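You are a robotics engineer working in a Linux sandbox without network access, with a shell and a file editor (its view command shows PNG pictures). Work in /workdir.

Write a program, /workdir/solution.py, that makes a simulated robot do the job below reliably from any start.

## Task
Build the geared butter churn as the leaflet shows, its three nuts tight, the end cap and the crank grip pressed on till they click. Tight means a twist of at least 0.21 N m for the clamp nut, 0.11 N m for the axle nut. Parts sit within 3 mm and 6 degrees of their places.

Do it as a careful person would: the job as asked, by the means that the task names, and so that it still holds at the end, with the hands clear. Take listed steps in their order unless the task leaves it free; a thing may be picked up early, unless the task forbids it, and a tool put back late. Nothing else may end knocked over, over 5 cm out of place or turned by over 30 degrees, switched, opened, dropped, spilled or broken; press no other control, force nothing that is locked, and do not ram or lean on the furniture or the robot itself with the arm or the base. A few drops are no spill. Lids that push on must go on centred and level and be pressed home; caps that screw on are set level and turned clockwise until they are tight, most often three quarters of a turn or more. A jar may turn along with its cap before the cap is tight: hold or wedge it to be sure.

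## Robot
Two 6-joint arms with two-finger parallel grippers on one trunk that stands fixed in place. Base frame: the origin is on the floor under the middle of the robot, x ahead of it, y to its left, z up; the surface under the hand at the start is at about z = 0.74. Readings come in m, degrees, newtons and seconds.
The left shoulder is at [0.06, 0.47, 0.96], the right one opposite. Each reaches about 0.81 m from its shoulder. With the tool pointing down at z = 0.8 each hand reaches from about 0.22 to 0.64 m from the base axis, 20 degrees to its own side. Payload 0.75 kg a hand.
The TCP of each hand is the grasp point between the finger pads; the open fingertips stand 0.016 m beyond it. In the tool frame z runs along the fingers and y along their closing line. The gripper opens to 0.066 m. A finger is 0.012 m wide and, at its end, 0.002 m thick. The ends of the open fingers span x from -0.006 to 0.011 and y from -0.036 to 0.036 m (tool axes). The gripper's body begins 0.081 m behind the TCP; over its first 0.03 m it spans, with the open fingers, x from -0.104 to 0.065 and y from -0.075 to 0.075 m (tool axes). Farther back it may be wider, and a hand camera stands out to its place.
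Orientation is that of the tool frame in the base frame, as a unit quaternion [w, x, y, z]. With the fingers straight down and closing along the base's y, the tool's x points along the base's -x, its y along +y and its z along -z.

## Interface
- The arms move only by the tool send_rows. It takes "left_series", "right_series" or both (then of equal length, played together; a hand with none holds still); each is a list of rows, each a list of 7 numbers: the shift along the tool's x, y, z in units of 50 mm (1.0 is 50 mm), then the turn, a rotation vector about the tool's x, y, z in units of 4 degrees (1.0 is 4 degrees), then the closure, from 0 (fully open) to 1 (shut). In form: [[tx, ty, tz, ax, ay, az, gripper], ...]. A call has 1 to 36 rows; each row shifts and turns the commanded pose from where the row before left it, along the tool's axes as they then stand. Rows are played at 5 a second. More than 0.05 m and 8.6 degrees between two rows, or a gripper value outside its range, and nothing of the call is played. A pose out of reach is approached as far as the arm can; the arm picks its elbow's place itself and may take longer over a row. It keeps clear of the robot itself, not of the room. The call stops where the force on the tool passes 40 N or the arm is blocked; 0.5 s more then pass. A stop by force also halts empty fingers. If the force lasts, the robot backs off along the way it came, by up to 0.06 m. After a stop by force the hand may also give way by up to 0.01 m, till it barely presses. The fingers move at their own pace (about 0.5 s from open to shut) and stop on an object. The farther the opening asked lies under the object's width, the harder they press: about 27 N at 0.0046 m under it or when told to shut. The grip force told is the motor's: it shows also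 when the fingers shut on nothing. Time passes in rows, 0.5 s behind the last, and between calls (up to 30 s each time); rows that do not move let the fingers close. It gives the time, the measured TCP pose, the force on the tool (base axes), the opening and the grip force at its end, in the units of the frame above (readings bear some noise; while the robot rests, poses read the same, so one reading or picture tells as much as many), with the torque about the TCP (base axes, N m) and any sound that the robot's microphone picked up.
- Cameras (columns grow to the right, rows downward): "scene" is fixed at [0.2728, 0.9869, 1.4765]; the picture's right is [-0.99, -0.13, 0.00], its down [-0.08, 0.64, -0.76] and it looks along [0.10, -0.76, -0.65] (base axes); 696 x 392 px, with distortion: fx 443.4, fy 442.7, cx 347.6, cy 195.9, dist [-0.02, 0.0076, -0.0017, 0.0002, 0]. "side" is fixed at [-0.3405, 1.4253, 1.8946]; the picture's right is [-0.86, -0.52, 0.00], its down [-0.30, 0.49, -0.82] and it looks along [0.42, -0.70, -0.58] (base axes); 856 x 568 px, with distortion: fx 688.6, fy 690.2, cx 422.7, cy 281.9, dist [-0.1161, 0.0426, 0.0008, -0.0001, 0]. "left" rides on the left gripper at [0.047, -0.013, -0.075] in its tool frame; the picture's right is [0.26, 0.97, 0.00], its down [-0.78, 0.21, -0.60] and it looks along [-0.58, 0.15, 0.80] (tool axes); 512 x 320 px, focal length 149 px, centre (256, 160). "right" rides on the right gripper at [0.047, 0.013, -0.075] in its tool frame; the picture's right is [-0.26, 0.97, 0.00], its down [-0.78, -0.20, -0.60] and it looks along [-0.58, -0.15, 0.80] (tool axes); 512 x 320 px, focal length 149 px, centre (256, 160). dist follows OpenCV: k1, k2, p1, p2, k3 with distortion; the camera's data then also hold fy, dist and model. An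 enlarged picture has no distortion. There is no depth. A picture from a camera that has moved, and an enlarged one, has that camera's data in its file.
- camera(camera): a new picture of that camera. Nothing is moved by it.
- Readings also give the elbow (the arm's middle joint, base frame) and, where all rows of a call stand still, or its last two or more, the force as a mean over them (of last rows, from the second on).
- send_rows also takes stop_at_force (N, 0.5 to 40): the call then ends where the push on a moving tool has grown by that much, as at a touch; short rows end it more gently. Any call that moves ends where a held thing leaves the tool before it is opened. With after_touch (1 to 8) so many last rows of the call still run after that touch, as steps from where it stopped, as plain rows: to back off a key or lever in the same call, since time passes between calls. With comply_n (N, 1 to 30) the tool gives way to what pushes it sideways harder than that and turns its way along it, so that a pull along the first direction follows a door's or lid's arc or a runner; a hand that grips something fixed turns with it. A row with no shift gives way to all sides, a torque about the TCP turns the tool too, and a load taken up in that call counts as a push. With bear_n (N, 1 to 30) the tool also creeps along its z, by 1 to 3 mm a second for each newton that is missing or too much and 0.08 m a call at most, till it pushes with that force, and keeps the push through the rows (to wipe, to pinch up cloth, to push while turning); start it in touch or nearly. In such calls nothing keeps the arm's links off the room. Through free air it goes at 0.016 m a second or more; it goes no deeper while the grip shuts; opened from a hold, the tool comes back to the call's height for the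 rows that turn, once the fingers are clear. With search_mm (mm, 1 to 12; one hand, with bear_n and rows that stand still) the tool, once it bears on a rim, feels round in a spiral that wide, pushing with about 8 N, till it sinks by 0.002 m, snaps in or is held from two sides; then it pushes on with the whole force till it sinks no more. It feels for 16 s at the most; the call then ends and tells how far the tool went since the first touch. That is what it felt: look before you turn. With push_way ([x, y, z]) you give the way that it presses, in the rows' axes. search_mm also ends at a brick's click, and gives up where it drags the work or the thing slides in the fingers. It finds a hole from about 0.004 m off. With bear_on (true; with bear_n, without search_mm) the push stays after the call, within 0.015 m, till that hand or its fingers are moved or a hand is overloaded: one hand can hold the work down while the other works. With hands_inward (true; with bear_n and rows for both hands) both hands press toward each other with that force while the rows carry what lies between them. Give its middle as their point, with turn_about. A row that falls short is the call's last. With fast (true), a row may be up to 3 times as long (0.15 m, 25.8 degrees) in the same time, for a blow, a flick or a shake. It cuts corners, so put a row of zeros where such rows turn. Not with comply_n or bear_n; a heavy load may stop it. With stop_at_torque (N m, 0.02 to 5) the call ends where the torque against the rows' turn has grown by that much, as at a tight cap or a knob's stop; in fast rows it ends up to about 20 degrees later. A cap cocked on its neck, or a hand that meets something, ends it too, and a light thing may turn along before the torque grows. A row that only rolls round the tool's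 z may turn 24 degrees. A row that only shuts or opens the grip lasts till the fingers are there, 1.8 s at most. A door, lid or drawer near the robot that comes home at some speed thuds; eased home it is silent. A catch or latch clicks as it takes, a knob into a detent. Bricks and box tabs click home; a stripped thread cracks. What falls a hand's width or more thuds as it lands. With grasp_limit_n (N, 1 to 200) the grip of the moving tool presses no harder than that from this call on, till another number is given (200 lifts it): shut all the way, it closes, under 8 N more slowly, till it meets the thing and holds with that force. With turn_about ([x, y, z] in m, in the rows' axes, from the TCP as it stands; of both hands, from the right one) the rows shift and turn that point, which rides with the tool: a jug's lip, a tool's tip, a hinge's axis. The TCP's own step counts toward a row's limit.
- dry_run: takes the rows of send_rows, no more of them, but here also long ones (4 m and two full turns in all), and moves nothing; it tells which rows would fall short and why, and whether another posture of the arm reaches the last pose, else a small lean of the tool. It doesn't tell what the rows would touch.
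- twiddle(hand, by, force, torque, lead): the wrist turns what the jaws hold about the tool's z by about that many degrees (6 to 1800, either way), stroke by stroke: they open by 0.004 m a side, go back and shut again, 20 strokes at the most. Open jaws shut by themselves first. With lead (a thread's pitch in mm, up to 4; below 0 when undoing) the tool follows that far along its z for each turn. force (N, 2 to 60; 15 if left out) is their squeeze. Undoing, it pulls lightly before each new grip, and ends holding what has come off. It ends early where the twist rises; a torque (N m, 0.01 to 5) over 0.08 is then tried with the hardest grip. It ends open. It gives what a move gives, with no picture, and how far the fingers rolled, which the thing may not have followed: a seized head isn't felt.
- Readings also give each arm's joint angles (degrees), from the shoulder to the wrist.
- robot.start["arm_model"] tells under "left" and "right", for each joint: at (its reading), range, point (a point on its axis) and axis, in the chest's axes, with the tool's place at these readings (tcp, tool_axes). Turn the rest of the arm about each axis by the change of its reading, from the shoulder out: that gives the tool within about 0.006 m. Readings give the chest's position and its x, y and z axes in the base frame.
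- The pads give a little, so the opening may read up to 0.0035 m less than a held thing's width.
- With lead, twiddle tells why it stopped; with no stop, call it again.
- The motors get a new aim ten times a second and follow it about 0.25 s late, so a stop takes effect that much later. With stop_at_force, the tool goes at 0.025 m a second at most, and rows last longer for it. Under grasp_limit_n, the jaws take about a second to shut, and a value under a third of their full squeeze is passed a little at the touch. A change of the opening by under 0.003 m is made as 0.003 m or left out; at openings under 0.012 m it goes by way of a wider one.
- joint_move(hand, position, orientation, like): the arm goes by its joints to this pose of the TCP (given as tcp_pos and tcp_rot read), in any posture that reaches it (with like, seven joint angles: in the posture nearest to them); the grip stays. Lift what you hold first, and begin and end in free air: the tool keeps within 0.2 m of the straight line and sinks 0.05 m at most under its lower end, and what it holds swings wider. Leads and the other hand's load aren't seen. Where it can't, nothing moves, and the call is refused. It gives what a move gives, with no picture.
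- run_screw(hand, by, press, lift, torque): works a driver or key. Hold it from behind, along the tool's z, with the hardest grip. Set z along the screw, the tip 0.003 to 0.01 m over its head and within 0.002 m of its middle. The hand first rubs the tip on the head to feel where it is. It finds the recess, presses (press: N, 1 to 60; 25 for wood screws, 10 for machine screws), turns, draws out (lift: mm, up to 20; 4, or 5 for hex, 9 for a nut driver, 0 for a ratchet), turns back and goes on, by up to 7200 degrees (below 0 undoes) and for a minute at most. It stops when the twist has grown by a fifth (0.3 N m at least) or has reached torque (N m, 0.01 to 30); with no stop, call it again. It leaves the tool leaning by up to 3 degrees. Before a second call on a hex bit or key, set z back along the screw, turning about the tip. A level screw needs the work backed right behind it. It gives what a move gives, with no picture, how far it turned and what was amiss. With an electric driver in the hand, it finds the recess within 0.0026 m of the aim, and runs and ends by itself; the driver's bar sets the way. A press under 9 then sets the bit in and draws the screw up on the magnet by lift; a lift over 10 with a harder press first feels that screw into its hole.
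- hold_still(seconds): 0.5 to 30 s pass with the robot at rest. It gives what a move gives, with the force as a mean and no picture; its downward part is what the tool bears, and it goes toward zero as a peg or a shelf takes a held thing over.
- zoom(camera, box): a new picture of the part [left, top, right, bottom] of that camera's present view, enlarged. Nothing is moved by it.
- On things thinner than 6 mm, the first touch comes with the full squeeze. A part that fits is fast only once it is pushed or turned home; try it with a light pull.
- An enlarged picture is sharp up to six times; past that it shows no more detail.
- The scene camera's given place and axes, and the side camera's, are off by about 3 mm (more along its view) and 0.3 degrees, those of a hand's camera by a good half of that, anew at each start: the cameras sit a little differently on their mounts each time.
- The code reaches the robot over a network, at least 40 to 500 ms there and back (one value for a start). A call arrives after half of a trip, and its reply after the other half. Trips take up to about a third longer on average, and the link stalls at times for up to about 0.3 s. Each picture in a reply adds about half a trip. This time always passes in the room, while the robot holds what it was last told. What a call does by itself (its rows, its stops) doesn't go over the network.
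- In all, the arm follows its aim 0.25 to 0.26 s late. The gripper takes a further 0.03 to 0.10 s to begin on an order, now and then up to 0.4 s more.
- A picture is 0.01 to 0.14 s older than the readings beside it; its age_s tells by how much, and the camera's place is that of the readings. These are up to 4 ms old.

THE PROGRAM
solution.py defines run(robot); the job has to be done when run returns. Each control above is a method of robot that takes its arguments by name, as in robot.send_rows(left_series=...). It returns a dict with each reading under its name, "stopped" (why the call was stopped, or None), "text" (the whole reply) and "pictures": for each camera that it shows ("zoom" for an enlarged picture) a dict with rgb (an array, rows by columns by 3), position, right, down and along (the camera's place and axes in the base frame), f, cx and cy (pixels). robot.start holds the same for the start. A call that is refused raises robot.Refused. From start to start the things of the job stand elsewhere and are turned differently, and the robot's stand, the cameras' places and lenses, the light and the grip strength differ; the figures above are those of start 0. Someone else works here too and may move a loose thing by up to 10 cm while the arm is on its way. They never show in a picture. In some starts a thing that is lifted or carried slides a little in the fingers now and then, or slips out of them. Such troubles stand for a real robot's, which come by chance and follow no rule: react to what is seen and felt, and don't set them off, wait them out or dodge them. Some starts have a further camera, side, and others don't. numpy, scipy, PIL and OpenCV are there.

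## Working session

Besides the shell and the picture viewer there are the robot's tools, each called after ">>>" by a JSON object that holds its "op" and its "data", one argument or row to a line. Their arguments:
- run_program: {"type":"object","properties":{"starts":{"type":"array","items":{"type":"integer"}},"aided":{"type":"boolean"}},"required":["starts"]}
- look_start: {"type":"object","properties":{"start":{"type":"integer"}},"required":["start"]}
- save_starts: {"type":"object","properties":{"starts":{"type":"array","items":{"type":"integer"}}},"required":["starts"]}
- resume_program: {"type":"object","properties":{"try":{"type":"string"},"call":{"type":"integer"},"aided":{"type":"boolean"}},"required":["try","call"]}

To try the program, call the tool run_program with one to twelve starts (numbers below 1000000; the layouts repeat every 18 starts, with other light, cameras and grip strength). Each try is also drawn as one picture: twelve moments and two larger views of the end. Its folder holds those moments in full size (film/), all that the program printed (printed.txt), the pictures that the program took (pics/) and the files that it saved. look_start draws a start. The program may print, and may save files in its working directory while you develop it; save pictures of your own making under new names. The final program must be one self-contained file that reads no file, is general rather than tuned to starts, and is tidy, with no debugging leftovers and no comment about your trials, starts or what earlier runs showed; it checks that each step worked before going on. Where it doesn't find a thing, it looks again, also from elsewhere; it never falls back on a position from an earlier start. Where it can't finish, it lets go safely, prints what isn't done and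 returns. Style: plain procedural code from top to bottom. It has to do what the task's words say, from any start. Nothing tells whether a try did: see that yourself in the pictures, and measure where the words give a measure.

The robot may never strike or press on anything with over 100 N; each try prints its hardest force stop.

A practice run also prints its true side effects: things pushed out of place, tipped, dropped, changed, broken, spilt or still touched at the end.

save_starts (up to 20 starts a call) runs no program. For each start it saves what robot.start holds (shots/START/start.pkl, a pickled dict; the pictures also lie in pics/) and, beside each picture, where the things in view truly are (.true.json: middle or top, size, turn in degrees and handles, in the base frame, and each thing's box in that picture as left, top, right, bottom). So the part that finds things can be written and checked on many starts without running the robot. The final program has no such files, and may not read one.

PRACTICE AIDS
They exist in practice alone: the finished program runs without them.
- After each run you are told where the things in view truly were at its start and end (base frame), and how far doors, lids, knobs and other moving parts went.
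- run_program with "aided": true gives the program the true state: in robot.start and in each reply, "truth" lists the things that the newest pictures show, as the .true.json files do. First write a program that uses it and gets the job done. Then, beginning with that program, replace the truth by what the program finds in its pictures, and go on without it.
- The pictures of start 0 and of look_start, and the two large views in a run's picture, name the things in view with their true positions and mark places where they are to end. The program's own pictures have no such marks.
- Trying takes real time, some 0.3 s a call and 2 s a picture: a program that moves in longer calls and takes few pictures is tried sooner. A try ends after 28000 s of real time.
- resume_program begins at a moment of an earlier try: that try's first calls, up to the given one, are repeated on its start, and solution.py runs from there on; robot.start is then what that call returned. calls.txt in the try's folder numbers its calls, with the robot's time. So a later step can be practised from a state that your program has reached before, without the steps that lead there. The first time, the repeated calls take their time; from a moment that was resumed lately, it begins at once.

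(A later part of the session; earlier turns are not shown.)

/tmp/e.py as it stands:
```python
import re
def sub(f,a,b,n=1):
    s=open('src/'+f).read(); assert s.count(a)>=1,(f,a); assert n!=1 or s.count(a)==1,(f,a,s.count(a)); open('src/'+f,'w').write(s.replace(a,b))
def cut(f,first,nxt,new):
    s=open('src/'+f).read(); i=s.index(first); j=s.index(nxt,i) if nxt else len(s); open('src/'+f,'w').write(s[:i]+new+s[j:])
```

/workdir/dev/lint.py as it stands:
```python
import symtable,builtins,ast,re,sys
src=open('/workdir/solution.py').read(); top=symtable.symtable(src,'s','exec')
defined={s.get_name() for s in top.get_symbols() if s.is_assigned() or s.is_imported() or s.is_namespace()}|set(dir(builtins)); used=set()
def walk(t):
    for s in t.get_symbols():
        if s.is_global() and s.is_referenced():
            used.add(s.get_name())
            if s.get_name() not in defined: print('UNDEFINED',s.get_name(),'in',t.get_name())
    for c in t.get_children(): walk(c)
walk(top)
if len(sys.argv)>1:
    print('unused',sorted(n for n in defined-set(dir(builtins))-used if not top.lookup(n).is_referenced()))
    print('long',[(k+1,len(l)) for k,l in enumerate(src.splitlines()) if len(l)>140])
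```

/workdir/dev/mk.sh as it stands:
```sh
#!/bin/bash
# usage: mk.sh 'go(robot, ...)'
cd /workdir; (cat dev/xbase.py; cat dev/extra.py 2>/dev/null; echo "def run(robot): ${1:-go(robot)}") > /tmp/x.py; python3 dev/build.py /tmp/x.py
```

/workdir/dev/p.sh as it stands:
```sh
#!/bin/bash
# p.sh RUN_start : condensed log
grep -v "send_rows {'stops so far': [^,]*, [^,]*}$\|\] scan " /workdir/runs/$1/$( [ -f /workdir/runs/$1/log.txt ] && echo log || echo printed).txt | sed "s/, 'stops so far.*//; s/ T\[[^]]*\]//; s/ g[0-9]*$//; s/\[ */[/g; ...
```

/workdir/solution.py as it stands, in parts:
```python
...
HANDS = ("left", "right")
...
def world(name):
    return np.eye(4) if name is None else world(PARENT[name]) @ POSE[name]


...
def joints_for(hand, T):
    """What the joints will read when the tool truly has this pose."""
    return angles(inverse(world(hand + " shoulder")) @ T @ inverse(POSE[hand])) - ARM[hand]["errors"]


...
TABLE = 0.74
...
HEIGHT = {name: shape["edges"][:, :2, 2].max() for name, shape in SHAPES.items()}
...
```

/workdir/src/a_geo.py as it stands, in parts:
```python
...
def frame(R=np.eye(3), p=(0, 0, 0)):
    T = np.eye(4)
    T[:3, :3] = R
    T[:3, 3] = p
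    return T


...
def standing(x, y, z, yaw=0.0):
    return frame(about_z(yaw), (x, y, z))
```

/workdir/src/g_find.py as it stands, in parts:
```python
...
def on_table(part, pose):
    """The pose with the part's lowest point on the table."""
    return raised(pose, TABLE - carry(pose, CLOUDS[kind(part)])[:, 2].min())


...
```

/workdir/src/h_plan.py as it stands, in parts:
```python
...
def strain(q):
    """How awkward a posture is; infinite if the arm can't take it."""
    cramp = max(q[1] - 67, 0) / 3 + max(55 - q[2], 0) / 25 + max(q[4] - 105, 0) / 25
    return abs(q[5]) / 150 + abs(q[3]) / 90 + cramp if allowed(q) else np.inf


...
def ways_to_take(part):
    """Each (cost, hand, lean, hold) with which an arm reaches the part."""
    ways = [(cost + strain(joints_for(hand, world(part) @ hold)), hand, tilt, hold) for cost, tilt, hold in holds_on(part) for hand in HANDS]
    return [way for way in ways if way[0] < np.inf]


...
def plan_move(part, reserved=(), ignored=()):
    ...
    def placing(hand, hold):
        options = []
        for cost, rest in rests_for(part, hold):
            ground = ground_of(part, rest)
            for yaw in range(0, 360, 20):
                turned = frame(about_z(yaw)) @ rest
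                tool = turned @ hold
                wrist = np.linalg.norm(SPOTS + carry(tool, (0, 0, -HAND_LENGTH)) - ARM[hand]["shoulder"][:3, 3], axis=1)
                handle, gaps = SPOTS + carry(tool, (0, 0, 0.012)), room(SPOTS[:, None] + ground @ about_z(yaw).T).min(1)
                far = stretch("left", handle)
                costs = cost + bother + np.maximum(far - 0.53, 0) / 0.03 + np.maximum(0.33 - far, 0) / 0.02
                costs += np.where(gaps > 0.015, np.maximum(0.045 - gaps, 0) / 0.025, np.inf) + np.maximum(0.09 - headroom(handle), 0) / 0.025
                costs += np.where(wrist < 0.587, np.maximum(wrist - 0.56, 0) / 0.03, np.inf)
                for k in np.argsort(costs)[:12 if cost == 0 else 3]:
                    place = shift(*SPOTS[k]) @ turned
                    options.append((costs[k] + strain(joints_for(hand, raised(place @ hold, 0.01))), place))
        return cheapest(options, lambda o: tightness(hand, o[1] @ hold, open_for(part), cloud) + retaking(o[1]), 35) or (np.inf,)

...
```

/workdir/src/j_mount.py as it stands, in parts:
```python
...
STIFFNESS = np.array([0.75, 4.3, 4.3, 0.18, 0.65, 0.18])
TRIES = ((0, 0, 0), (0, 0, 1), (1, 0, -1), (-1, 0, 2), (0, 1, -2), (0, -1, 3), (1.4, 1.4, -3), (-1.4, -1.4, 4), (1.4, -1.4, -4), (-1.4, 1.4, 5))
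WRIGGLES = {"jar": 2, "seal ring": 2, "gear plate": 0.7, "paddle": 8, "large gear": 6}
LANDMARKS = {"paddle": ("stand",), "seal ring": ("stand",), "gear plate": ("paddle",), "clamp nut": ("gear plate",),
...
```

```bash
cd /workdir; cat src/g_find.py; awk 'length>140{print FILENAME": "FNR": "length}' src/*.py
```

```text
# ---------------------------------------------------------------- finding things

CELL = 3 * MM
GROUND = np.stack(np.meshgrid(np.arange(0.18, 0.9, CELL), np.arange(-0.66, 0.8, CELL), [TABLE], indexing="ij"), -1)[:, :, 0]

# For each kind: its colour, and the height and the inner and outer radius of the patch that it makes from above (mm).
PATCHES = {
    "stand": (BLUE, 14, 0, 66),
    "gear plate": (BLUE, 11, 0, 50),
    "seal ring": (ORANGE, 8, 43, 52),
    "large gear": (RED, 8, 0, 34),
    "paddle": (WOOD, 35, 0, 34),
    "bush": (GREEN, 11, 0, 12),
    "end cap": (RED, 8, 0, 8),
    "clamp nut": (BRASS, 11, 0, 14),
    "crank grip": (WOOD, 11, 0, 14),
    "axle nut": (BLACK, 11, 0, 12),
    "small gear": (WHITE, 6, 0, 18),
    "jar": (GLASS, 50, 0, 48),
}


def ramp(values, low, high):
    return np.clip((values - low) / (high - low), 0, 1).astype(np.float32)


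def blotted(pic, tris):
    """The pixels that the triangles cover."""
    mask = np.zeros(pic["rgb"].shape[:2], np.uint8)
    tris = tris[((tris - pic["T"][:3, 3]) @ pic["T"][:3, 2]).min(1) > 0.003]
    for corners in np.clip(project(pic, tris.reshape(-1, 3)), -5000, 5000).reshape(-1, 3, 2):
        cv2.fillConvexPoly(mask, np.round(corners).astype(np.int32), 1)
    return mask


def from_above(pic, image, height=0.0):
    """The image laid out over the table at this height; zero where the picture doesn't reach."""
    points = GROUND.reshape(-1, 3) + UP * height
    return (sample(image, project(pic, points)).T * in_view(pic, points)).T.reshape(GROUND.shape[:2] + image.shape[2:])


def tones_of(pic):
    """Brightness, redness and blueness against the table top around each pixel."""
    tones = cv2.transform(np.log(cv2.GaussianBlur(pic["rgb"].astype(np.float32), (0, 0), 0.6) + 14), TONES)
    top = from_above(pic, tones)[20:200, 80:-80].reshape(-1, 3)
    top = np.median(top[top[:, 0] >= np.percentile(top[:, 0], 95) - 0.6], axis=0) if top.any() else tones.mean((0, 1))
    soft = cv2.blur(tones, (5, 5)) - top
    bare = ((np.linalg.norm(soft[:, :, 1:], axis=2) < 0.1) & (soft[:, :, 0] > -0.6)).astype(np.float32)[:, :, None]
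    spread = [cv2.blur(cv2.blur(image, (71, 71)), (71, 71)) for image in ((tones - top) * bare, bare.repeat(3, 2))]
    return (tones - top - spread[0] / (spread[1] + 0.02)).astype(np.float32)


def coloured(tones, colour):
    """How much each pixel looks like the colour."""
    bright, tint = tones[..., 0], tones[..., 1:]
    grey = ramp(np.linalg.norm(tint, axis=-1), 0.45, 0.25)
    if colour == BLACK:
        return ramp(bright, -0.25, -0.55) * ramp(np.linalg.norm(tint - (0, 0.15), axis=-1), 0.55, 0.35)
    if colour == WHITE:
        return ramp(np.abs(bright + 0.02), 0.04, 0.14) * ramp(bright, -0.9, -0.5) * grey
    if colour == GLASS:
        return ramp(-tint[..., 0], -0.02, 0.09) * ramp(bright, -0.5, -0.3) * grey
    size, way = norm(TINTS[colour]), unit(TINTS[colour])
    along, across = tint @ way, np.abs(tint @ (way[::-1] * (1, -1)))
    return ramp(along / size, 0.2, 0.55) * ramp(across / (np.abs(along) + 0.15), 0.5, 0.25) * ramp(along / size, 3, 2)


def ring_mean(image, inner, outer):
    steps = np.arange(-int(outer * MM / CELL) - 1, int(outer * MM / CELL) + 2) * CELL / MM
    radius = np.hypot(*np.meshgrid(steps, steps))
    kernel = ramp(radius, outer + 1.5, outer - 1.5) * (radius >= inner)
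    return cv2.filter2D(image, -1, kernel / kernel.sum(), borderType=cv2.BORDER_CONSTANT)


def hints(pic, tones, free, name):
    """The likeliest few (score, point) for a patch like the part's on the table, among the free pixels."""
    colour, height, inner, outer = PATCHES[name]
    bare = ramp(np.linalg.norm(tones[..., 1:], axis=-1), 0.2, 0.1) * ramp(tones[..., 0], -0.6, -0.35)
    own = coloured(tones, colour)
    patch, around, bare = np.moveaxis(from_above(pic, np.dstack([own * free, own, bare]), height * MM), 2, 0)
    rim = (1.25 * outer + 6, 1.25 * outer + 20)
    score = (ring_mean(patch, inner, outer) - ring_mean(around, *rim)) * ramp(ring_mean(bare, *rim), 0.1, 0.7)
    found = []
    while len(found) < 4 and score.max() > 0.15:
        best = np.unravel_index(np.argmax(score), score.shape)
        found.append((float(score[best]), GROUND[best] + UP * height * MM))
        score[np.linalg.norm(GROUND - GROUND[best], axis=2) < (outer + 12) * MM] = 0
    return found


def on_table(part, pose):
    """The pose with the part's lowest point on the table."""
    return raised(pose, TABLE - carry(pose, CLOUDS[kind(part)])[:, 2].min())


def postures(part, point):
    """Poses of the part around the point: those that it is laid out in, and those that it may fall into."""
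    name = kind(part)
    yaws = {"stand": range(-80, 100, 20), "gear plate": range(0, 360, 20), "paddle": range(0, 90, 22)}.get(name, (0,))
    erect = [about_z(heading(POSE[part][:3, 0]) + yaw) for yaw in yaws]
    lying = [about_z(yaw) @ about_y(87 if name == "crank grip" else 90) @ about_z(45) for yaw in range(0, 360, 20)]
    fallen = [R @ about_x(180) for R in erect] * (name != "paddle") + lying * bool(RADIUS[name] < 1.2 * HEIGHT[name])
    groups = (lying + erect, fallen[:1]) if name == "crank grip" else (erect, fallen * (name != "stand"))
    return [[on_table(name, frame(R, point - R[:, 2] * HEIGHT[name] * (0.25 if name == "paddle" else 0.5))) for R in group] for group in groups]


def pin_scores(pic):
    """For each tooth's turn of the large gear, how much its face lacks red where the pin would then show."""
    pose = world("large gear")
    eye = carry(inverse(pose), pic["T"][:3, 3])
    pin = np.array([(x, CRANK + y, z) for x, y in circle(1.5, 6) for z in range(13, 27, 2)]) * MM
    points = np.concatenate([pin @ about_z(k * 360 / 28).T for k in range(28)])
    behind = eye + (points - eye) * (eye[2] - 8 * MM) / (eye[2] - points[:, 2:])
    cover = cover_for("large gear", pic["camera"])
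    free = cv2.erode(1 - blotted(pic, cover[carry(inverse(pose), cover)[:, :, 2].max(1) > 9 * MM]), np.ones((9, 9)))
    points = carry(pose, points)
    uv = project(pic, points)
    usable = sample(free, uv) * in_view(pic, points) * (np.hypot(behind[:, 0], behind[:, 1]) < 31.5 * MM)
    redness = np.log(cv2.GaussianBlur(pic["rgb"].astype(np.float32), (0, 0), 1.5) + 14) @ TONES[1].astype(np.float32)
    width = int(0.011 * pic["f"] / norm(eye)) | 1
    around = sample(cv2.dilate(redness, np.ones((width, width))), uv)
    return (usable * (ramp(1 - sample(redness, uv) / np.maximum(around, 0.3), 0.2, 0.55) - 0.15)).reshape(28, -1).mean(1)


def bore_scores(pic):
    """For each tooth's turn of the small gear, how well its square bore fits."""
    shape, cover = SHAPES["small gear"], cover_for("small gear", pic["camera"])
    bore = dict(shape, strength=1.0 * (np.abs(shape["edges"][:, 0, :2]).max(1) < 4 * MM))
    poses = [world("small gear") @ standing(0, 0, 0, yaw) for yaw in (0, 30, 60)]
    return [refine(bore, pose, [pic], spread_of(0.3, 0.3), pose, cover, (2, 1.5))["worth"] for pose in poses]


TELLTALES = {"large gear": (pin_scores, 360 / 28), "small gear": (bore_scores, 30)}


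def tell_apart(gear, pic, least=0.0):
    """A gear turned by a tooth looks the same but for one feature. Go by that feature, and say whether it is plain.
    least: the score that it takes to change the belief."""
    pic["T"], (scores_of, tooth) = world(eye_of(pic["camera"])), TELLTALES[gear]
    scores = scores_of(pic)
    best = int(np.argmax(scores)) * (max(scores) > max(scores[0] + 0.1, least))
    POSE[gear] = POSE[gear] @ standing(0, 0, 0, best * tooth)
    return scores[best] > 0.3


LEANERS = ("gear plate", "seal ring", "large gear", "paddle")
LEANING = spread_of(0, 6, 0, 4)


def identify(robot, camera, part, point):
    """Take a close look at a hint, and learn the part's pose if it is there, with all that sits on it.
    A wide part may rest askew on a small one."""
    name, eye, last = kind(part), eye_of(camera), POSE[part]
    shape = joined(*[placed(SHAPES[kind(other)], inverse(last) @ world(other)) for other in PARTS if part in lineage(other)])
    usual, fallen = postures(part, point)
    loose = spread_of(60, 1.5 if name == "crank grip" else 0.05, 9, 0.5 if name == "crank grip" else 0.1)
    put(part, None, usual[0], loose)
    ray, slack = unit(point - world(eye)[:3, 3]), (1.5 + 0.2 * PATCHES[name][3]) * MM
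    sighted = np.kron(np.diag([1, 0]), np.eye(3) - np.outer(ray, ray)) / slack ** 2
    spread = np.linalg.inv(np.linalg.inv(doubt_between(part, eye)) + sighted)
    pic = close_up(robot, camera, np.concatenate([carry(pose, shape["edges"][:, 0]) for pose in usual]), 2 * slack)
    cover, fits = cover_for(part, camera, [part]), []
    for poses, penalty in ((usual, 0), (fallen, 0.1)):
        if not any(found["match"] > 0.7 for _, _, found in fits):
            found = [fit(shape, pose, [pic], spread, cover, 1 + (len(poses) < 3)) for pose in poses]
            fits += [(f["worth"] - penalty, pose, f) for f, pose in zip(found, poses)]
    worth, POSE[part], found = max(fits, key=lambda f: f[0])
    least = 0.3 if part == "jar" else 0.5
    if least / 2 < worth < least and kind(part) in LEANERS:
        loosen(part, LEANING)
        found = fit(shape, POSE[part], [pic], spread + LEANING, cover)
        worth = found["worth"] - 0.05
    if worth < least or found["seen"] < 60:
        POSE[part] = last
        forget(part)
        return False
    learn(part, eye, found, FLOOR)
    if part in TELLTALES:
        tell_apart(part, pic)
    return True


def find_leaflet(pic, tones):
    """The easel faces the robot, and its board is the one large field of fine print."""
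    bright = tones[:, :, 0]
    contrast = np.sqrt(np.maximum(cv2.blur(bright ** 2, (9, 9)) - cv2.blur(bright, (9, 9)) ** 2, 0))
    busy = ramp(contrast, 0.05, 0.15) * ramp(cv2.dilate(bright, np.ones((9, 9))), -0.4, -0.15)
    u, v = np.meshgrid(np.linspace(-1.25, 1.25, 11), np.linspace(-1.25, 1.25, 9))
    points = np.stack([210 * u, 75 * v - 18, 131 * v + 134], -1).reshape(-1, 3) * MM
    reach = np.maximum(np.abs(u), np.abs(v)).ravel()
    weights = (reach < 0.95) / (reach < 0.95).sum() - (reach > 1.2) / (reach > 1.2).sum()
    poses = [standing(x, y, TABLE, yaw) for x in np.arange(0.55, 1.0, 0.03) for y in np.arange(-0.6, 0.61, 0.03) for yaw in range(-120, -55, 10)]
    spots = np.concatenate([carry(pose, points) for pose in poses])
    scores = (sample(busy, project(pic, spots)) * in_view(pic, spots)).reshape(len(poses), -1) @ weights
    eye = eye_of(pic["camera"])
    put("leaflet", None, poses[np.argmax(scores)], spread_of(20, 0.05, 5, 0.5))
    found = examine("leaflet", [pic])
    if scores.max() > 0.25 and found["match"] > 0.5:
        learn("leaflet", eye, found, spread_of(3, 1))
    else:
        forget("leaflet")


def missing():
    return sorted((part for part in PARTS if part in LOST), key=lambda part: list(PATCHES).index(kind(part)))


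def scan(robot, camera):
    """Look through the camera for all that hasn't been found."""
    pic = snapshot(robot, camera)
    tones = tones_of(pic)
    if "leaflet" in LOST:
        find_leaflet(pic, tones)
    for part in missing():
        pic["T"] = world(eye_of(camera))
        free = 1 - cv2.dilate(blotted(pic, cover_for(part, camera)), np.ones((5, 5))).astype(np.float32)
        last = carry(world(part), (0, 0, PATCHES[kind(part)][1] * MM))
        points = [last] * bool(part == "stand" and last[2] > TABLE and in_view(pic, last)[0])
        any(identify(robot, camera, part, point) for point in points + [point for _, point in hints(pic, tones, free, kind(part))])


STATIONS = (("left", 0.34, 0.33), ("right", 0.34, -0.12), ("left", 0.36, 0.08), ("left", 0.34, 0.6), ("right", 0.34, -0.38),
            ("left", 0.5, 0.38), ("right", 0.48, -0.1), ("left", 0.24, 0.2), ("right", 0.3, 0.1), ("left", 0.48, 0.15))


def visit(robot, hand, x, y):
    """Hold the hand's camera high over a place, and square it with the things that are known there."""
    make_way(robot, hand)
    yaw = heading((x, y) - ARM[hand]["shoulder"][:2, 3]) / 2
    travel(robot, hand, frame(about_z(yaw) @ about_y(-20) @ DOWN, (x, y, 1.06)))
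    if not ARM[hand]["calibrated"]:
        calibrate_camera(robot, hand)
    if not held_by(hand):
        set_opening(robot, hand, FULL_OPENING)
    lens = dict(LENS[hand], T=world(eye_of(hand)))
    ranked = sorted((name for name in known_things(HANDS) if name in PARTS), key=lambda name: list(PATCHES).index(kind(name)))
    for name in ranked:
        spot = world(name)[:3, 3]
        if in_view(lens, spot, 25)[0] and project(lens, spot)[0, 1] < 175 and norm(spot - lens["T"][:3, 3]) < 0.62:
            look(robot, hand, name)


def search(robot, least=0):
    """Look from one place after another till everything is found, and from so many places at least."""
    for count, (hand, x, y) in enumerate(STATIONS):
        for camera in LENS:
            if missing() and camera not in HANDS:
                scan(robot, camera)
        if not missing() and count >= least:
            return
        visit(robot, hand, x, y)
        scan(robot, hand)
    if missing():
        raise Unseen(f"the {missing()[0]} isn't to be seen")


def survey(robot):
    """Find all the parts. The table is trusted no nearer to the robot than they have been laid out."""
    search(robot, 2)
    TABLE_TOP["edge"] = min(carry(world(part), CLOUDS[kind(part)])[:, 0].min() for part in PARTS) - 0.015
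src/g_find.py: 106: 144
src/g_find.py: 194: 145
src/h_plan.py: 98: 141
src/h_plan.py: 253: 141
src/j_mount.py: 9: 144
```

```bash
cd /workdir; cat > /tmp/p2.py <<'E'
exec(open('/tmp/e.py').read())
sub('g_find.py','''    return [[on_table(name, frame(R, point - R[:, 2] * HEIGHT[name] * (0.25 if name == "paddle" else 0.5))) for R in group] for group in groups]''',
'''    middle = HEIGHT[name] * (0.25 if name == "paddle" else 0.5)
    return [[on_table(name, frame(R, point - R[:, 2] * middle)) for R in group] for group in groups]''')
sub('g_find.py','''    poses = [standing(x, y, TABLE, yaw) for x in np.arange(0.55, 1.0, 0.03) for y in np.arange(-0.6, 0.61, 0.03) for yaw in range(-120, -55, 10)]''',
'''    poses = [standing(x, y, TABLE, yaw)
             for x in np.arange(0.55, 1.0, 0.03) for y in np.arange(-0.6, 0.61, 0.03) for yaw in range(-120, -55, 10)]''')
sub('h_plan.py','''    ways = [(cost + strain(joints_for(hand, world(part) @ hold)), hand, tilt, hold) for cost, tilt, hold in holds_on(part) for hand in HANDS]''',
'''    ways = [(cost + strain(joints_for(hand, world(part) @ hold)), hand, tilt, hold)
            for cost, tilt, hold in holds_on(part) for hand in HANDS]''')
sub('h_plan.py','''                costs += np.where(gaps > 0.015, np.maximum(0.045 - gaps, 0) / 0.025, np.inf) + np.maximum(0.09 - headroom(handle), 0) / 0.025
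''','''                costs += np.where(gaps > 0.015, np.maximum(0.045 - gaps, 0) / 0.025, np.inf)
                costs += np.maximum(0.09 - headroom(handle), 0) / 0.025
''')
sub('j_mount.py','''TRIES = ((0, 0, 0), (0, 0, 1), (1, 0, -1), (-1, 0, 2), (0, 1, -2), (0, -1, 3), (1.4, 1.4, -3), (-1.4, -1.4, 4), (1.4, -1.4, -4), (-1.4, 1.4, 5))''',
'''TRIES = ((0, 0, 0), (0, 0, 1), (1, 0, -1), (-1, 0, 2), (0, 1, -2), (0, -1, 3),
         (1.4, 1.4, -3), (-1.4, -1.4, 4), (1.4, -1.4, -4), (-1.4, 1.4, 5))''')
E
python3 /tmp/p2.py; awk 'length>140{print FILENAME": "FNR": "length}' src/*.py; cat src/a_geo.py src/b_shapes.py | grep -n "def box\|box(\|cloud_of\|upright_holds" | head; python3 dev/build.py; python3 dev/lint.py | head -3; cp solution.py bak/final_ctx9a.py; dev/mk.sh
```

```text
2215 lines
2352 lines
```

>>> {"op": "run_program", "data": {
  "starts": [70,71,72,73,74,75,76,77,78,79,80,81],
  "aided": true
}}

```text
start 70: the program ran to its end; ended at 1662 s after 1223 calls; force stops 0; side effects: none; picture: runs/041_start70/film.png
truly, at the start (base frame, m): churn stand middle [0.439, 0.091, 0.814], turned -99.0 degrees; churn jar middle [0.558, 0.271, 0.795], turned -159.0 degrees; churn paddle middle [0.352, 0.46, 0.816], turned -22.0 degrees; seal ring middle [0.309, 0.324, 0.746], turned -75.0 degrees; gear plate middle [0.515, -0.115, 0.771], turned -84.0 degrees; shaft bush middle [0.337, -0.035, 0.748], turned 84.0 degrees; small gear middle [0.322, 0.128, 0.749], turned 8.0 degrees; large gear middle [0.313, -0.291, 0.754], turned -170.0 degrees; clamp nut middle [0.436, 0.246, 0.748], turned -178.0 degrees; clamp nut middle [0.404, -0.173, 0.748], turned 171.0 degrees; axle nut middle [0.393, -0.275, 0.748], turned -155.0 degrees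; end cap middle [0.654, 0.349, 0.747], turned -66.0 degrees; crank grip middle [0.307, -0.106, 0.751], turned -167.0 degrees
truly, at the end (base frame, m): churn stand middle [0.429, 0.18, 0.814], turned -82.0 degrees; churn jar middle [0.43, 0.18, 0.809], turned 176.0 degrees; churn paddle middle [0.43, 0.18, 0.836], turned -52.0 degrees; seal ring middle [0.43, 0.179, 0.862], turned -96.0 degrees; gear plate middle [0.423, 0.179, 0.892], turned 98.0 degrees; shaft bush middle [0.43, 0.179, 0.876], turned 122.0 degrees; small gear middle [0.43, 0.18, 0.893], turned 41.0 degrees; large gear middle [0.38, 0.173, 0.898], turned 118.0 degrees; clamp nut middle [0.419, 0.251, 0.882], turned 161.0 degrees; clamp nut middle [0.439, 0.108, 0.882], turned 104.0 degrees; axle nut middle [0.38, 0.172, 0.921], turned -73.0 degrees; end cap middle [0.43, 0.18, 0.911], turned -93.0 degrees; crank grip middle [0.356, 0.16, 0.916], turned 24.0 degrees
real 2280; 1x the clamp nut 1 lies otherwise than it seemed; 1x stopped in row 4 (left hand): the held thing left the tool; the comman

start 71: the program ran to its end; ended at 1632 s after 1318 calls; force stops 0; side effects: none; picture: runs/041_start71/film.png
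truly, at the start (base frame, m): churn stand middle [0.528, 0.041, 0.814], turned -107.0 degrees; churn jar middle [0.641, 0.235, 0.795], turned 117.0 degrees; churn paddle middle [0.457, 0.412, 0.816], turned -94.0 degrees; seal ring middle [0.39, 0.236, 0.746], turned 68.0 degrees; gear plate middle [0.562, -0.183, 0.771], turned -87.0 degrees; shaft bush middle [0.309, -0.009, 0.748], turned 13.0 degrees; small gear middle [0.621, -0.359, 0.749], turned -61.0 degrees; large gear middle [0.373, -0.235, 0.754], turned -62.0 degrees; clamp nut middle [0.671, 0.119, 0.748], turned -68.0 degrees; clamp nut middle [0.323, 0.088, 0.748], turned -162.0 degrees; axle nut middle [0.659, 0.062, 0.748], turned -147.0 degrees; end cap middle [0.401, 0.343, 0.747], turned -141.0 degrees; crank grip middle [0.404, -0.113, 0.751], turned 132.0 degrees
truly, at the end (base frame, m): churn stand middle [0.533, 0.352, 0.814], turned -92.0 degrees; churn jar middle [0.534, 0.352, 0.809], turned 84.0 degrees; churn paddle middle [0.534, 0.352, 0.836], turned -110.0 degrees; seal ring middle [0.533, 0.353, 0.862], turned 159.0 degrees; gear plate middle [0.527, 0.352, 0.892], turned 88.0 degrees; shaft bush middle [0.533, 0.352, 0.876], turned 61.0 degrees; small gear middle [0.534, 0.352, 0.893], turned -19.0 degrees; large gear middle [0.484, 0.354, 0.898], turned 49.0 degrees; clamp nut middle [0.531, 0.28, 0.882], turned -115.0 degrees; clamp nut middle [0.536, 0.424, 0.882], turned -140.0 degrees; axle nut middle [0.483, 0.354, 0.921], turned -70.0 degrees; end cap middle [0.534, 0.352, 0.911], turned -155.0 degrees; crank grip middle [0.463, 0.371, 0.916], turned -152.0 degrees
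real 2188; 1x the jar isn't where it was; 1x the gear plate lies otherwise than it seemed; 1x the small gear isn't in the fingers

start 72: the program ran to its end; ended at 1288 s after 1111 calls; force stops 0; side effects: none; picture: runs/041_start72/film.png
truly, at the start (base frame, m): churn stand middle [0.454, 0.229, 0.814], turned -85.0 degrees; churn jar middle [0.627, 0.451, 0.795], turned 114.0 degrees; churn paddle middle [0.422, 0.591, 0.816], turned 21.0 degrees; seal ring middle [0.636, 0.203, 0.746], turned -142.0 degrees; gear plate middle [0.538, 0.028, 0.771], turned -90.0 degrees; shaft bush middle [0.575, 0.347, 0.748], turned 125.0 degrees; small gear middle [0.295, 0.221, 0.749], turned -172.0 degrees; large gear middle [0.361, -0.253, 0.754], turned -15.0 degrees; clamp nut middle [0.311, 0.314, 0.748], turned -61.0 degrees; clamp nut middle [0.397, 0.002, 0.748], turned 97.0 degrees; axle nut middle [0.284, 0.071, 0.748], turned 123.0 degrees; end cap middle [0.387, 0.427, 0.747], turned -54.0 degrees; crank grip middle [0.432, -0.119, 0.751], turned -132.0 degrees
truly, at the end (base frame, m): churn stand middle [0.454, 0.229, 0.814], turned -85.0 degrees; churn jar middle [0.454, 0.229, 0.809], turned 72.0 degrees; churn paddle middle [0.454, 0.229, 0.836], turned -27.0 degrees; seal ring middle [0.453, 0.229, 0.862], turned -145.0 degrees; gear plate middle [0.446, 0.229, 0.892], turned 95.0 degrees; shaft bush middle [0.453, 0.23, 0.876], turned 122.0 degrees; small gear middle [0.454, 0.23, 0.893], turned 153.0 degrees; large gear middle [0.403, 0.225, 0.898], turned 50.0 degrees; clamp nut middle [0.447, 0.301, 0.882], turned -137.0 degrees; clamp nut middle [0.461, 0.158, 0.882], turned 104.0 degrees; axle nut middle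 [0.403, 0.225, 0.921], turned 166.0 degrees; end cap middle [0.454, 0.229, 0.911], turned -79.0 degrees; crank grip middle [0.382, 0.242, 0.916], turned -69.0 degrees
real 1924;

start 73: the program ran to its end; ended at 1883 s after 1300 calls; force stops 0; side effects: none; picture: runs/041_start73/film.png
truly, at the start (base frame, m): churn stand middle [0.568, 0.074, 0.814], turned -91.0 degrees; churn jar middle [0.543, 0.241, 0.795], turned -84.0 degrees; churn paddle middle [0.65, 0.438, 0.816], turned 60.0 degrees; seal ring middle [0.371, 0.239, 0.746], turned -112.0 degrees; gear plate middle [0.559, -0.162, 0.771], turned -63.0 degrees; shaft bush middle [0.53, 0.46, 0.748], turned 180.0 degrees; small gear middle [0.396, -0.321, 0.749], turned -39.0 degrees; large gear middle [0.348, -0.062, 0.754], turned 109.0 degrees; clamp nut middle [0.429, 0.139, 0.748], turned 13.0 degrees; clamp nut middle [0.411, 0.051, 0.748], turned -166.0 degrees; axle nut middle [0.507, -0.308, 0.748], turned 65.0 degrees; end cap middle [0.535, 0.377, 0.747], turned 42.0 degrees; crank grip middle [0.401, -0.425, 0.751], turned 51.0 degrees
truly, at the end (base frame, m): churn stand middle [0.526, 0.328, 0.814], turned -79.0 degrees; churn jar middle [0.525, 0.327, 0.809], turned -77.0 degrees; churn paddle middle [0.526, 0.327, 0.836], turned 40.0 degrees; seal ring middle [0.526, 0.327, 0.862], turned -92.0 degrees; gear plate middle [0.52, 0.326, 0.892], turned 100.0 degrees; shaft bush middle [0.526, 0.327, 0.876], turned -169.0 degrees; small gear middle [0.526, 0.327, 0.893], turned 36.0 degrees; large gear middle [0.477, 0.318, 0.898], turned 121.0 degrees; clamp nut middle [0.512, 0.398, 0.882], turned 5.0 degrees; clamp nut middle [0.539, 0.257, 0.882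], turned 99.0 degrees; axle nut middle [0.476, 0.318, 0.921], turned 127.0 degrees; end cap middle [0.526, 0.327, 0.911], turned 44.0 degrees; crank grip middle [0.454, 0.304, 0.916], turned 39.0 degrees
real 2508; 1x the gear plate isn't in the fingers

start 74: the program ran to its end; ended at 1276 s after 790 calls; force stops 0; side effects: none; picture: runs/041_start74/film.png
truly, at the start (base frame, m): churn stand middle [0.444, 0.188, 0.814], turned 86.0 degrees; churn jar middle [0.66, 0.293, 0.795], turned -86.0 degrees; churn paddle middle [0.386, 0.534, 0.816], turned -48.0 degrees; seal ring middle [0.41, 0.393, 0.746], turned -87.0 degrees; gear plate middle [0.46, -0.035, 0.771], turned -99.0 degrees; shaft bush middle [0.316, 0.158, 0.748], turned 41.0 degrees; small gear middle [0.311, 0.082, 0.749], turned -93.0 degrees; large gear middle [0.287, -0.061, 0.754], turned -178.0 degrees; clamp nut middle [0.566, 0.047, 0.748], turned -6.0 degrees; clamp nut middle [0.624, 0.118, 0.748], turned -112.0 degrees; axle nut middle [0.458, -0.25, 0.748], turned 89.0 degrees; end cap middle [0.606, 0.443, 0.747], turned 135.0 degrees; crank grip middle [0.475, -0.192, 0.751], turned 78.0 degrees
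truly, at the end (base frame, m): churn stand middle [0.438, 0.186, 0.814], turned 82.0 degrees; churn jar middle [0.438, 0.185, 0.809], turned -81.0 degrees; churn paddle middle [0.438, 0.185, 0.836], turned -108.0 degrees; seal ring middle [0.439, 0.185, 0.862], turned -126.0 degrees; gear plate middle [0.432, 0.186, 0.892], turned 82.0 degrees; shaft bush middle [0.366, 0.038, 0.748], turned 23.0 degrees; small gear middle [0.311, 0.082, 0.749], turned -93.0 degrees; large gear middle [0.287, -0.061, 0.754], turned -178.0 degrees; clamp nut middle [0.428, 0.115, 0.889], turned -44.0 degrees; clamp nut middle [0.448, 0.257, 0.885], turned 26.0 degrees; axle nut middle [0.458, -0.25, 0.748], turned 89.0 degrees; end cap middle [0.606, 0.443, 0.747], turned 135.0 degrees; crank grip middle [0.475, -0.192, 0.751], turned 78.0 degrees
real 1352; 1x the paddle isn't where it was; 1x the gear plate doesn't sit as it should; 1x stopped in row 1 (left hand): the held thing left the tool; the comman; 1x stopped in row 4 (left hand): the held thing left the tool; the comman; 1x stopped in row 3 (left hand): the held thing left the tool; the comman; 1x the clamp nut 2 isn't where it was; 2x the clamp nut 2 isn't to be seen; 1x Not done: the second clamp nut on its rod; 1x Not done: the clamp nuts tight

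start 75: the program ran to its end; ended at 1366 s after 1192 calls; force stops 0; side effects: none; picture: runs/041_start75/film.png
truly, at the start (base frame, m): churn stand middle [0.426, 0.159, 0.814], turned -91.0 degrees; churn jar middle [0.515, 0.381, 0.795], turned -151.0 degrees; churn paddle middle [0.551, 0.596, 0.816], turned 15.0 degrees; seal ring middle [0.328, 0.398, 0.746], turned 24.0 degrees; gear plate middle [0.505, -0.041, 0.771], turned -2.0 degrees; shaft bush middle [0.235, 0.243, 0.748], turned -166.0 degrees; small gear middle [0.302, -0.048, 0.749], turned 124.0 degrees; large gear middle [0.53, -0.249, 0.754], turned -78.0 degrees; clamp nut middle [0.324, 0.196, 0.748], turned -59.0 degrees; clamp nut middle [0.544, 0.157, 0.748], turned -35.0 degrees; axle nut middle [0.304, 0.141, 0.748], turned 174.0 degrees; end cap middle [0.352, 0.569, 0.747], turned -57.0 degrees; crank grip middle [0.286, -0.146, 0.751], turned 11.0 degrees
truly, at the end (base frame, m): churn stand middle [0.425, 0.159, 0.814], turned -92.0 degrees; churn jar middle [0.426, 0.16, 0.809], turned 176.0 degrees; churn paddle middle [0.426, 0.16, 0.836], turned -30.0 degrees; seal ring middle [0.425, 0.16, 0.862], turned -3.0 degrees; gear plate middle [0.419, 0.16, 0.892], turned 88.0 degrees; shaft bush middle [0.427, 0.159, 0.876], turned -120.0 degrees; small gear middle [0.426, 0.16, 0.893], turned 150.0 degrees; large gear middle [0.376, 0.161, 0.898], turned 43.0 degrees; clamp nut middle [0.427, 0.231, 0.882], turned -74.0 degrees; clamp nut middle [0.423, 0.087, 0.882], turned 154.0 degrees; axle nut middle [0.375, 0.161, 0.921], turned 178.0 degrees; end cap middle [0.427, 0.16, 0.911], turned -109.0 degrees; crank grip middle [0.357, 0.181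, 0.916], turned -62.0 degrees
real 1956; 1x the clamp nut 2 lies otherwise than it seemed

start 76: the program ran to its end; ended at 1753 s after 1352 calls; force stops 0; side effects: none; picture: runs/041_start76/film.png
truly, at the start (base frame, m): churn stand middle [0.489, -0.007, 0.814], turned -89.0 degrees; churn jar middle [0.596, 0.215, 0.795], turned 52.0 degrees; churn paddle middle [0.519, 0.369, 0.816], turned -179.0 degrees; seal ring middle [0.395, 0.268, 0.746], turned -77.0 degrees; gear plate middle [0.513, -0.197, 0.771], turned -2.0 degrees; shaft bush middle [0.371, 0.117, 0.748], turned 65.0 degrees; small gear middle [0.374, -0.018, 0.749], turned -36.0 degrees; large gear middle [0.462, -0.358, 0.754], turned -86.0 degrees; clamp nut middle [0.65, 0.096, 0.748], turned 35.0 degrees; clamp nut middle [0.358, 0.057, 0.748], turned -46.0 degrees; axle nut middle [0.358, -0.277, 0.748], turned -23.0 degrees; end cap middle [0.36, 0.158, 0.747], turned 78.0 degrees; crank grip middle [0.37, -0.147, 0.751], turned -160.0 degrees; leaflet middle [0.753, -0.209, 0.873], turned -97.0 degrees
truly, at the end (base frame, m): churn stand middle [0.46, 0.217, 0.814], turned -82.0 degrees; churn jar middle [0.461, 0.217, 0.809], turned 91.0 degrees; churn paddle middle [0.461, 0.217, 0.836], turned 168.0 degrees; seal ring middle [0.46, 0.217, 0.862], turned -119.0 degrees; gear plate middle [0.453, 0.216, 0.892], turned 98.0 degrees; shaft bush middle [0.46, 0.217, 0.876], turned 100.0 degrees; small gear middle [0.46, 0.217, 0.893], turned -12.0 degrees; large gear middle [0.409, 0.21, 0.898], turned 35.0 degrees; clamp nut middle [0.45, 0.288, 0.882], turned 37.0 degrees; clamp nut middle [0.47, 0.146, 0.882], turned -78.0 degrees; axle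 nut middle [0.409, 0.21, 0.921], turned 89.0 degrees; end cap middle [0.461, 0.217, 0.911], turned 95.0 degrees; crank grip middle [0.394, 0.232, 0.916], turned -142.0 degrees
real 2535;

start 77: the program ran to its end; ended at 1490 s after 1263 calls; force stops 0; side effects: none; picture: runs/041_start77/film.png
truly, at the start (base frame, m): churn stand middle [0.51, 0.033, 0.814], turned -83.0 degrees; churn jar middle [0.65, 0.228, 0.795], turned 67.0 degrees; churn paddle middle [0.508, 0.372, 0.816], turned 176.0 degrees; seal ring middle [0.314, 0.131, 0.746], turned -170.0 degrees; gear plate middle [0.532, -0.248, 0.771], turned -76.0 degrees; shaft bush middle [0.338, 0.358, 0.748], turned 34.0 degrees; small gear middle [0.37, -0.228, 0.749], turned 71.0 degrees; large gear middle [0.293, -0.162, 0.754], turned 90.0 degrees; clamp nut middle [0.365, -0.011, 0.748], turned -69.0 degrees; clamp nut middle [0.336, 0.284, 0.748], turned 94.0 degrees; axle nut middle [0.372, -0.128, 0.748], turned 114.0 degrees; end cap middle [0.266, 0.034, 0.747], turned 133.0 degrees; crank grip middle [0.482, -0.121, 0.751], turned 7.0 degrees
truly, at the end (base frame, m): churn stand middle [0.436, 0.196, 0.814], turned -63.0 degrees; churn jar middle [0.436, 0.196, 0.809], turned 66.0 degrees; churn paddle middle [0.436, 0.196, 0.836], turned 154.0 degrees; seal ring middle [0.436, 0.195, 0.862], turned -151.0 degrees; gear plate middle [0.429, 0.192, 0.892], turned 117.0 degrees; shaft bush middle [0.435, 0.196, 0.876], turned 51.0 degrees; small gear middle [0.436, 0.196, 0.893], turned 154.0 degrees; large gear middle [0.391, 0.173, 0.898], turned 134.0 degrees; clamp nut middle [0.469, 0.132, 0.882], turned -148.0 degrees; clamp nut middle [0.403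, 0.26, 0.882], turned -28.0 degrees; axle nut middle [0.39, 0.173, 0.921], turned 157.0 degrees; end cap middle [0.436, 0.196, 0.911], turned -172.0 degrees; crank grip middle [0.371, 0.154, 0.916], turned 67.0 degrees
real 2007; 2x the large gear lies otherwise than it seemed; 1x the large gear isn't in the fingers as it should be

start 78: the program ran to its end; ended at 1459 s after 1218 calls; force stops 0; side effects: none; picture: runs/041_start78/film.png
truly, at the start (base frame, m): churn stand middle [0.5, -0.015, 0.814], turned -87.0 degrees; churn jar middle [0.598, 0.223, 0.795], turned 6.0 degrees; churn paddle middle [0.437, 0.456, 0.816], turned 62.0 degrees; seal ring middle [0.446, 0.316, 0.746], turned 97.0 degrees; gear plate middle [0.518, -0.242, 0.771], turned -55.0 degrees; shaft bush middle [0.634, 0.029, 0.748], turned 110.0 degrees; small gear middle [0.35, -0.085, 0.749], turned 107.0 degrees; large gear middle [0.35, -0.227, 0.754], turned -73.0 degrees; clamp nut middle [0.633, -0.066, 0.748], turned 114.0 degrees; clamp nut middle [0.286, -0.04, 0.748], turned 13.0 degrees; axle nut middle [0.277, -0.32, 0.748], turned -78.0 degrees; end cap middle [0.322, 0.038, 0.747], turned 65.0 degrees; crank grip middle [0.345, -0.402, 0.751], turned -168.0 degrees
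truly, at the end (base frame, m): churn stand middle [0.45, 0.204, 0.814], turned -89.0 degrees; churn jar middle [0.45, 0.203, 0.809], turned 58.0 degrees; churn paddle middle [0.45, 0.203, 0.836], turned 30.0 degrees; seal ring middle [0.45, 0.203, 0.862], turned 111.0 degrees; gear plate middle [0.442, 0.203, 0.892], turned 90.0 degrees; shaft bush middle [0.449, 0.203, 0.876], turned -90.0 degrees; small gear middle [0.45, 0.203, 0.893], turned 30.0 degrees; large gear middle [0.399, 0.203, 0.898], turned 44.0 degrees; clamp nut middle [0.449, 0.276, 0.882], turned 31.0 degrees; clamp nut middle [0.45, 0.132, 0.882], turned 31.0 degrees; axle nut middle [0.398, 0.203, 0.921], turned -26.0 degrees; end cap middle [0.45, 0.203, 0.911], turned 95.0 degrees; crank grip middle [0.38, 0.222, 0.916], turned -59.0 degrees
real 2078;

start 79: the program ran to its end; ended at 1501 s after 1257 calls; force stops 0; side effects: none; picture: runs/041_start79/film.png
truly, at the start (base frame, m): churn stand middle [0.543, 0.051, 0.814], turned 68.0 degrees; churn jar middle [0.727, 0.158, 0.795], turned 155.0 degrees; churn paddle middle [0.335, 0.523, 0.816], turned 112.0 degrees; seal ring middle [0.494, 0.269, 0.746], turned -161.0 degrees; gear plate middle [0.528, -0.174, 0.771], turned 73.0 degrees; shaft bush middle [0.332, 0.26, 0.748], turned -179.0 degrees; small gear middle [0.417, 0.041, 0.749], turned 170.0 degrees; large gear middle [0.324, 0.004, 0.754], turned 179.0 degrees; clamp nut middle [0.391, 0.4, 0.748], turned -117.0 degrees; clamp nut middle [0.371, 0.132, 0.748], turned -67.0 degrees; axle nut middle [0.357, -0.117, 0.748], turned -131.0 degrees; end cap middle [0.363, 0.344, 0.747], turned 139.0 degrees; crank grip middle [0.472, -0.317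, 0.751], turned -174.0 degrees
truly, at the end (base frame, m): churn stand middle [0.55, 0.382, 0.814], turned 90.0 degrees; churn jar middle [0.55, 0.382, 0.809], turned -170.0 degrees; churn paddle middle [0.551, 0.382, 0.836], turned 100.0 degrees; seal ring middle [0.55, 0.383, 0.862], turned -116.0 degrees; gear plate middle [0.543, 0.382, 0.892], turned 90.0 degrees; shaft bush middle [0.55, 0.382, 0.876], turned -146.0 degrees; small gear middle [0.551, 0.382, 0.893], turned -171.0 degrees; large gear middle [0.5, 0.382, 0.898], turned 131.0 degrees; clamp nut middle [0.55, 0.31, 0.882], turned 79.0 degrees; clamp nut middle [0.549, 0.454, 0.882], turned -18.0 degrees; axle nut middle [0.5, 0.382, 0.921], turned -52.0 degrees; end cap middle [0.551, 0.382, 0.911], turned 145.0 degrees; crank grip middle [0.479, 0.365, 0.916], turned -82.0 degrees
real 2169; 1x the gear plate doesn't sit as it should; 1x the large gear lies otherwise than it seemed

start 80: the program ran to its end; ended at 1988 s after 1715 calls; force stops 0; side effects: none; picture: runs/041_start80/film.png
truly, at the start (base frame, m): churn stand middle [0.43, 0.05, 0.814], turned -90.0 degrees; churn jar middle [0.596, 0.087, 0.795], turned 86.0 degrees; churn paddle middle [0.397, 0.39, 0.816], turned -7.0 degrees; seal ring middle [0.382, 0.256, 0.746], turned -65.0 degrees; gear plate middle [0.491, -0.242, 0.771], turned -85.0 degrees; shaft bush middle [0.221, 0.048, 0.748], turned -40.0 degrees; small gear middle [0.303, 0.075, 0.749], turned 32.0 degrees; large gear middle [0.289, -0.139, 0.754], turned -10.0 degrees; clamp nut middle [0.555, 0.197, 0.748], turned -23.0 degrees; clamp nut middle [0.523, -0.118, 0.748], turned -108.0 degrees; axle nut middle [0.362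, -0.34, 0.748], turned -46.0 degrees; end cap middle [0.624, 0.328, 0.747], turned -70.0 degrees; crank grip middle [0.408, -0.11, 0.751], turned -41.0 degrees
truly, at the end (base frame, m): churn stand middle [0.444, 0.189, 0.814], turned -96.0 degrees; churn jar middle [0.444, 0.188, 0.809], turned 99.0 degrees; churn paddle middle [0.444, 0.188, 0.836], turned -26.0 degrees; seal ring middle [0.444, 0.188, 0.862], turned -65.0 degrees; gear plate middle [0.438, 0.189, 0.892], turned 84.0 degrees; shaft bush middle [0.444, 0.189, 0.876], turned 127.0 degrees; small gear middle [0.444, 0.188, 0.893], turned 64.0 degrees; large gear middle [0.394, 0.194, 0.898], turned 23.0 degrees; clamp nut middle [0.451, 0.26, 0.882], turned -49.0 degrees; clamp nut middle [0.436, 0.117, 0.882], turned -161.0 degrees; axle nut middle [0.321, 0.03, 0.75], turned -13.0 degrees; end cap middle [0.444, 0.188, 0.911], turned -85.0 degrees; crank grip middle [0.408, -0.11, 0.751], turned -41.0 degrees
real 2750; 1x the axle nut isn't where it was set down; 3x the axle nut isn't to be seen; 1x Not done: the axle nut on and tight; 1x Not done: the crank grip clicked on

start 81: the program ran to its end; ended at 1643 s after 1304 calls; force stops 0; side effects: none; picture: runs/041_start81/film.png
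truly, at the start (base frame, m): churn stand middle [0.576, 0.056, 0.814], turned -125.0 degrees; churn jar middle [0.677, 0.263, 0.795], turned -134.0 degrees; churn paddle middle [0.379, 0.48, 0.816], turned 94.0 degrees; seal ring middle [0.5, 0.35, 0.746], turned -116.0 degrees; gear plate middle [0.594, -0.186, 0.771], turned 81.0 degrees; shaft bush middle [0.355, 0.334, 0.748], turned -34.0 degrees; small gear middle [0.4, 0.139, 0.749], turned -93.0 degrees; large gear middle [0.336, -0.098, 0.754], turned -87.0 degrees; clamp nut middle [0.455, 0.21, 0.748], turned -86.0 degrees; clamp nut middle [0.478, -0.228, 0.748], turned -96.0 degrees; axle nut middle [0.418, -0.025, 0.748], turned -113.0 degrees; end cap middle [0.678, 0.43, 0.747], turned -105.0 degrees; crank grip middle [0.473, -0.092, 0.751], turned 30.0 degrees
truly, at the end (base frame, m): churn stand middle [0.531, 0.375, 0.814], turned -70.0 degrees; churn jar middle [0.532, 0.376, 0.809], turned -143.0 degrees; churn paddle middle [0.532, 0.375, 0.836], turned 90.0 degrees; seal ring middle [0.532, 0.375, 0.862], turned -42.0 degrees; gear plate middle [0.525, 0.373, 0.892], turned 110.0 degrees; shaft bush middle [0.532, 0.375, 0.876], turned -1.0 degrees; small gear middle [0.532, 0.375, 0.893], turned -94.0 degrees; large gear middle [0.484, 0.358, 0.898], turned 154.0 degrees; clamp nut middle [0.506, 0.443, 0.882], turned -49.0 degrees; clamp nut middle [0.556, 0.308, 0.881], turned -163.0 degrees; axle nut middle [0.484, 0.358, 0.921], turned -84.0 degrees; end cap middle [0.532, 0.375, 0.911], turned -133.0 degrees; crank grip middle [0.472, 0.334, 0.916], turned 87.0 degrees
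real 2304;
```

```bash
cd /workdir; dev/p.sh 041_start74 180 | tail -42
```

```text
[316 528s] seated gear plate [-0.2 -0.7 2.3] 3.1 deg err [-7. 1. -3.] yaw 86/86 tilt 3/3
[316 528s] STEP 5 clamp nut 1 real 589
[330 554s] took left clamp nut 1 tilt -1 in hand [0.8 0.1 1.5 -0.2 0.1 0.6] w26.5
[346 577s] lower clamp nut 1 from 11.4 [-0.8 0.2 6.3 0. 0.2 0.2] F[0.5, 0.0, 6.8] w26.5
[350 582s] seated clamp nut 1 [0.2 0.9 6.2] 0.2 deg err [-6. 2. -1.] yaw 7/-101 tilt 0/0
[407 680s] run down clamp nut 1 3.1 idle 0.06
[409 684s] STEP 6 clamp nut 2 real 767
[426 711s] took left clamp nut 2 tilt 19 in hand [-0.8 -0. -1.2 0.3 0.1 1.1] w26.0
[435 728s] set down clamp nut 2 [3.6 -0.4 -0. 0. 0. -0.1] [564. 380.] err [-6. 2. -0.] yaw 39/35 tilt 0/0
[446 746s] took left clamp nut 2 tilt -1 in hand [-1. -0. -0.6 0.2 0. 0.3] w25.8
[461 772s] lower clamp nut 2 from 11.4 [-1.4 1.1 9.3 0.2 0.4 -0.8] F[-3.3, 3.2, 5.0] w25.8
[472 787s] lower clamp nut 2 from 9.3 [-0.3 0. 9.9 0.1 -0.1 -0.5] F[-0.4, 0.4, 0.4] w26.0
[482 802s] lower clamp nut 2 from 9.9 [-2.7 -0.1 9.7 0. 0.1 -0.4] F[3.9, -4.6, 6.5] w25.4
[494 820s] lower clamp nut 2 from 9.7 [-2. 1.7 10.1 0.4 0.3 -1.2] F[3.2, -1.7, 1.0] w21.4
[507 840s] lower clamp nut 2 from 10.2 [-2. 0.8 9.7 0.2 0.1 0. ] F[2.9, -3.5, 1.8] w16.2
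[512 845s] send_rows {'stopped': 'stopped in row 1 (left hand): the held thing left the tool; the commanded p'}
Setback: stopped in row 1 (left hand): the held thing left the tool; the commanded pose is now the measured one
[512 845s] RECOVER
[516 850s] seated clamp nut 2 [-0.6 1. 9.1] 0.9 deg err [-5. 1. 1.] yaw 3/-36 tilt 1/0
[530 874s] took left clamp nut 2 tilt -2 in hand [-0.5 -0.3 1. 1.5 -2.2 -0.5] w25.8
[531 876s] send_rows {'stopped': 'stopped in row 4 (left hand): the held thing left the tool; the commanded p'}
Setback: stopped in row 4 (left hand): the held thing left the tool; the commanded pose is now the measured one
[531 876s] RECOVER
[535 882s] seated clamp nut 2 [-1.2 4.9 8.5] 0.5 deg err [-3. 1. 1.] yaw 5/-43 tilt 1/0
[550 905s] took left clamp nut 2 tilt -2 in hand [-1. -0.5 2.5 2. -2.2 1.3] w27.1
[551 908s] send_rows {'stopped': 'stopped in row 3 (left hand): the held thing left the tool; the commanded p'}
Setback: stopped in row 3 (left hand): the held thing left the tool; the commanded pose is now the measured one
[551 908s] RECOVER
[555 913s] seated clamp nut 2 [-1.4 4.7 5.1] 7.5 deg err [1. 1. -3.] yaw -0/-44 tilt 7/0
Setback: the clamp nut 2 isn't where it was
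[560 922s] RECOVER
Setback: the clamp nut 2 isn't to be seen
[673 1094s] RECOVER
Setback: the clamp nut 2 isn't to be seen
Not done: the second clamp nut on its rod
Not done: the clamp nuts tight
Not done: the bush in the plate
Not done: the small gear on the shaft
Not done: the end cap clicked on
Not done: the large gear on the axle
Not done: the axle nut on and tight
Not done: the crank grip clicked on
```

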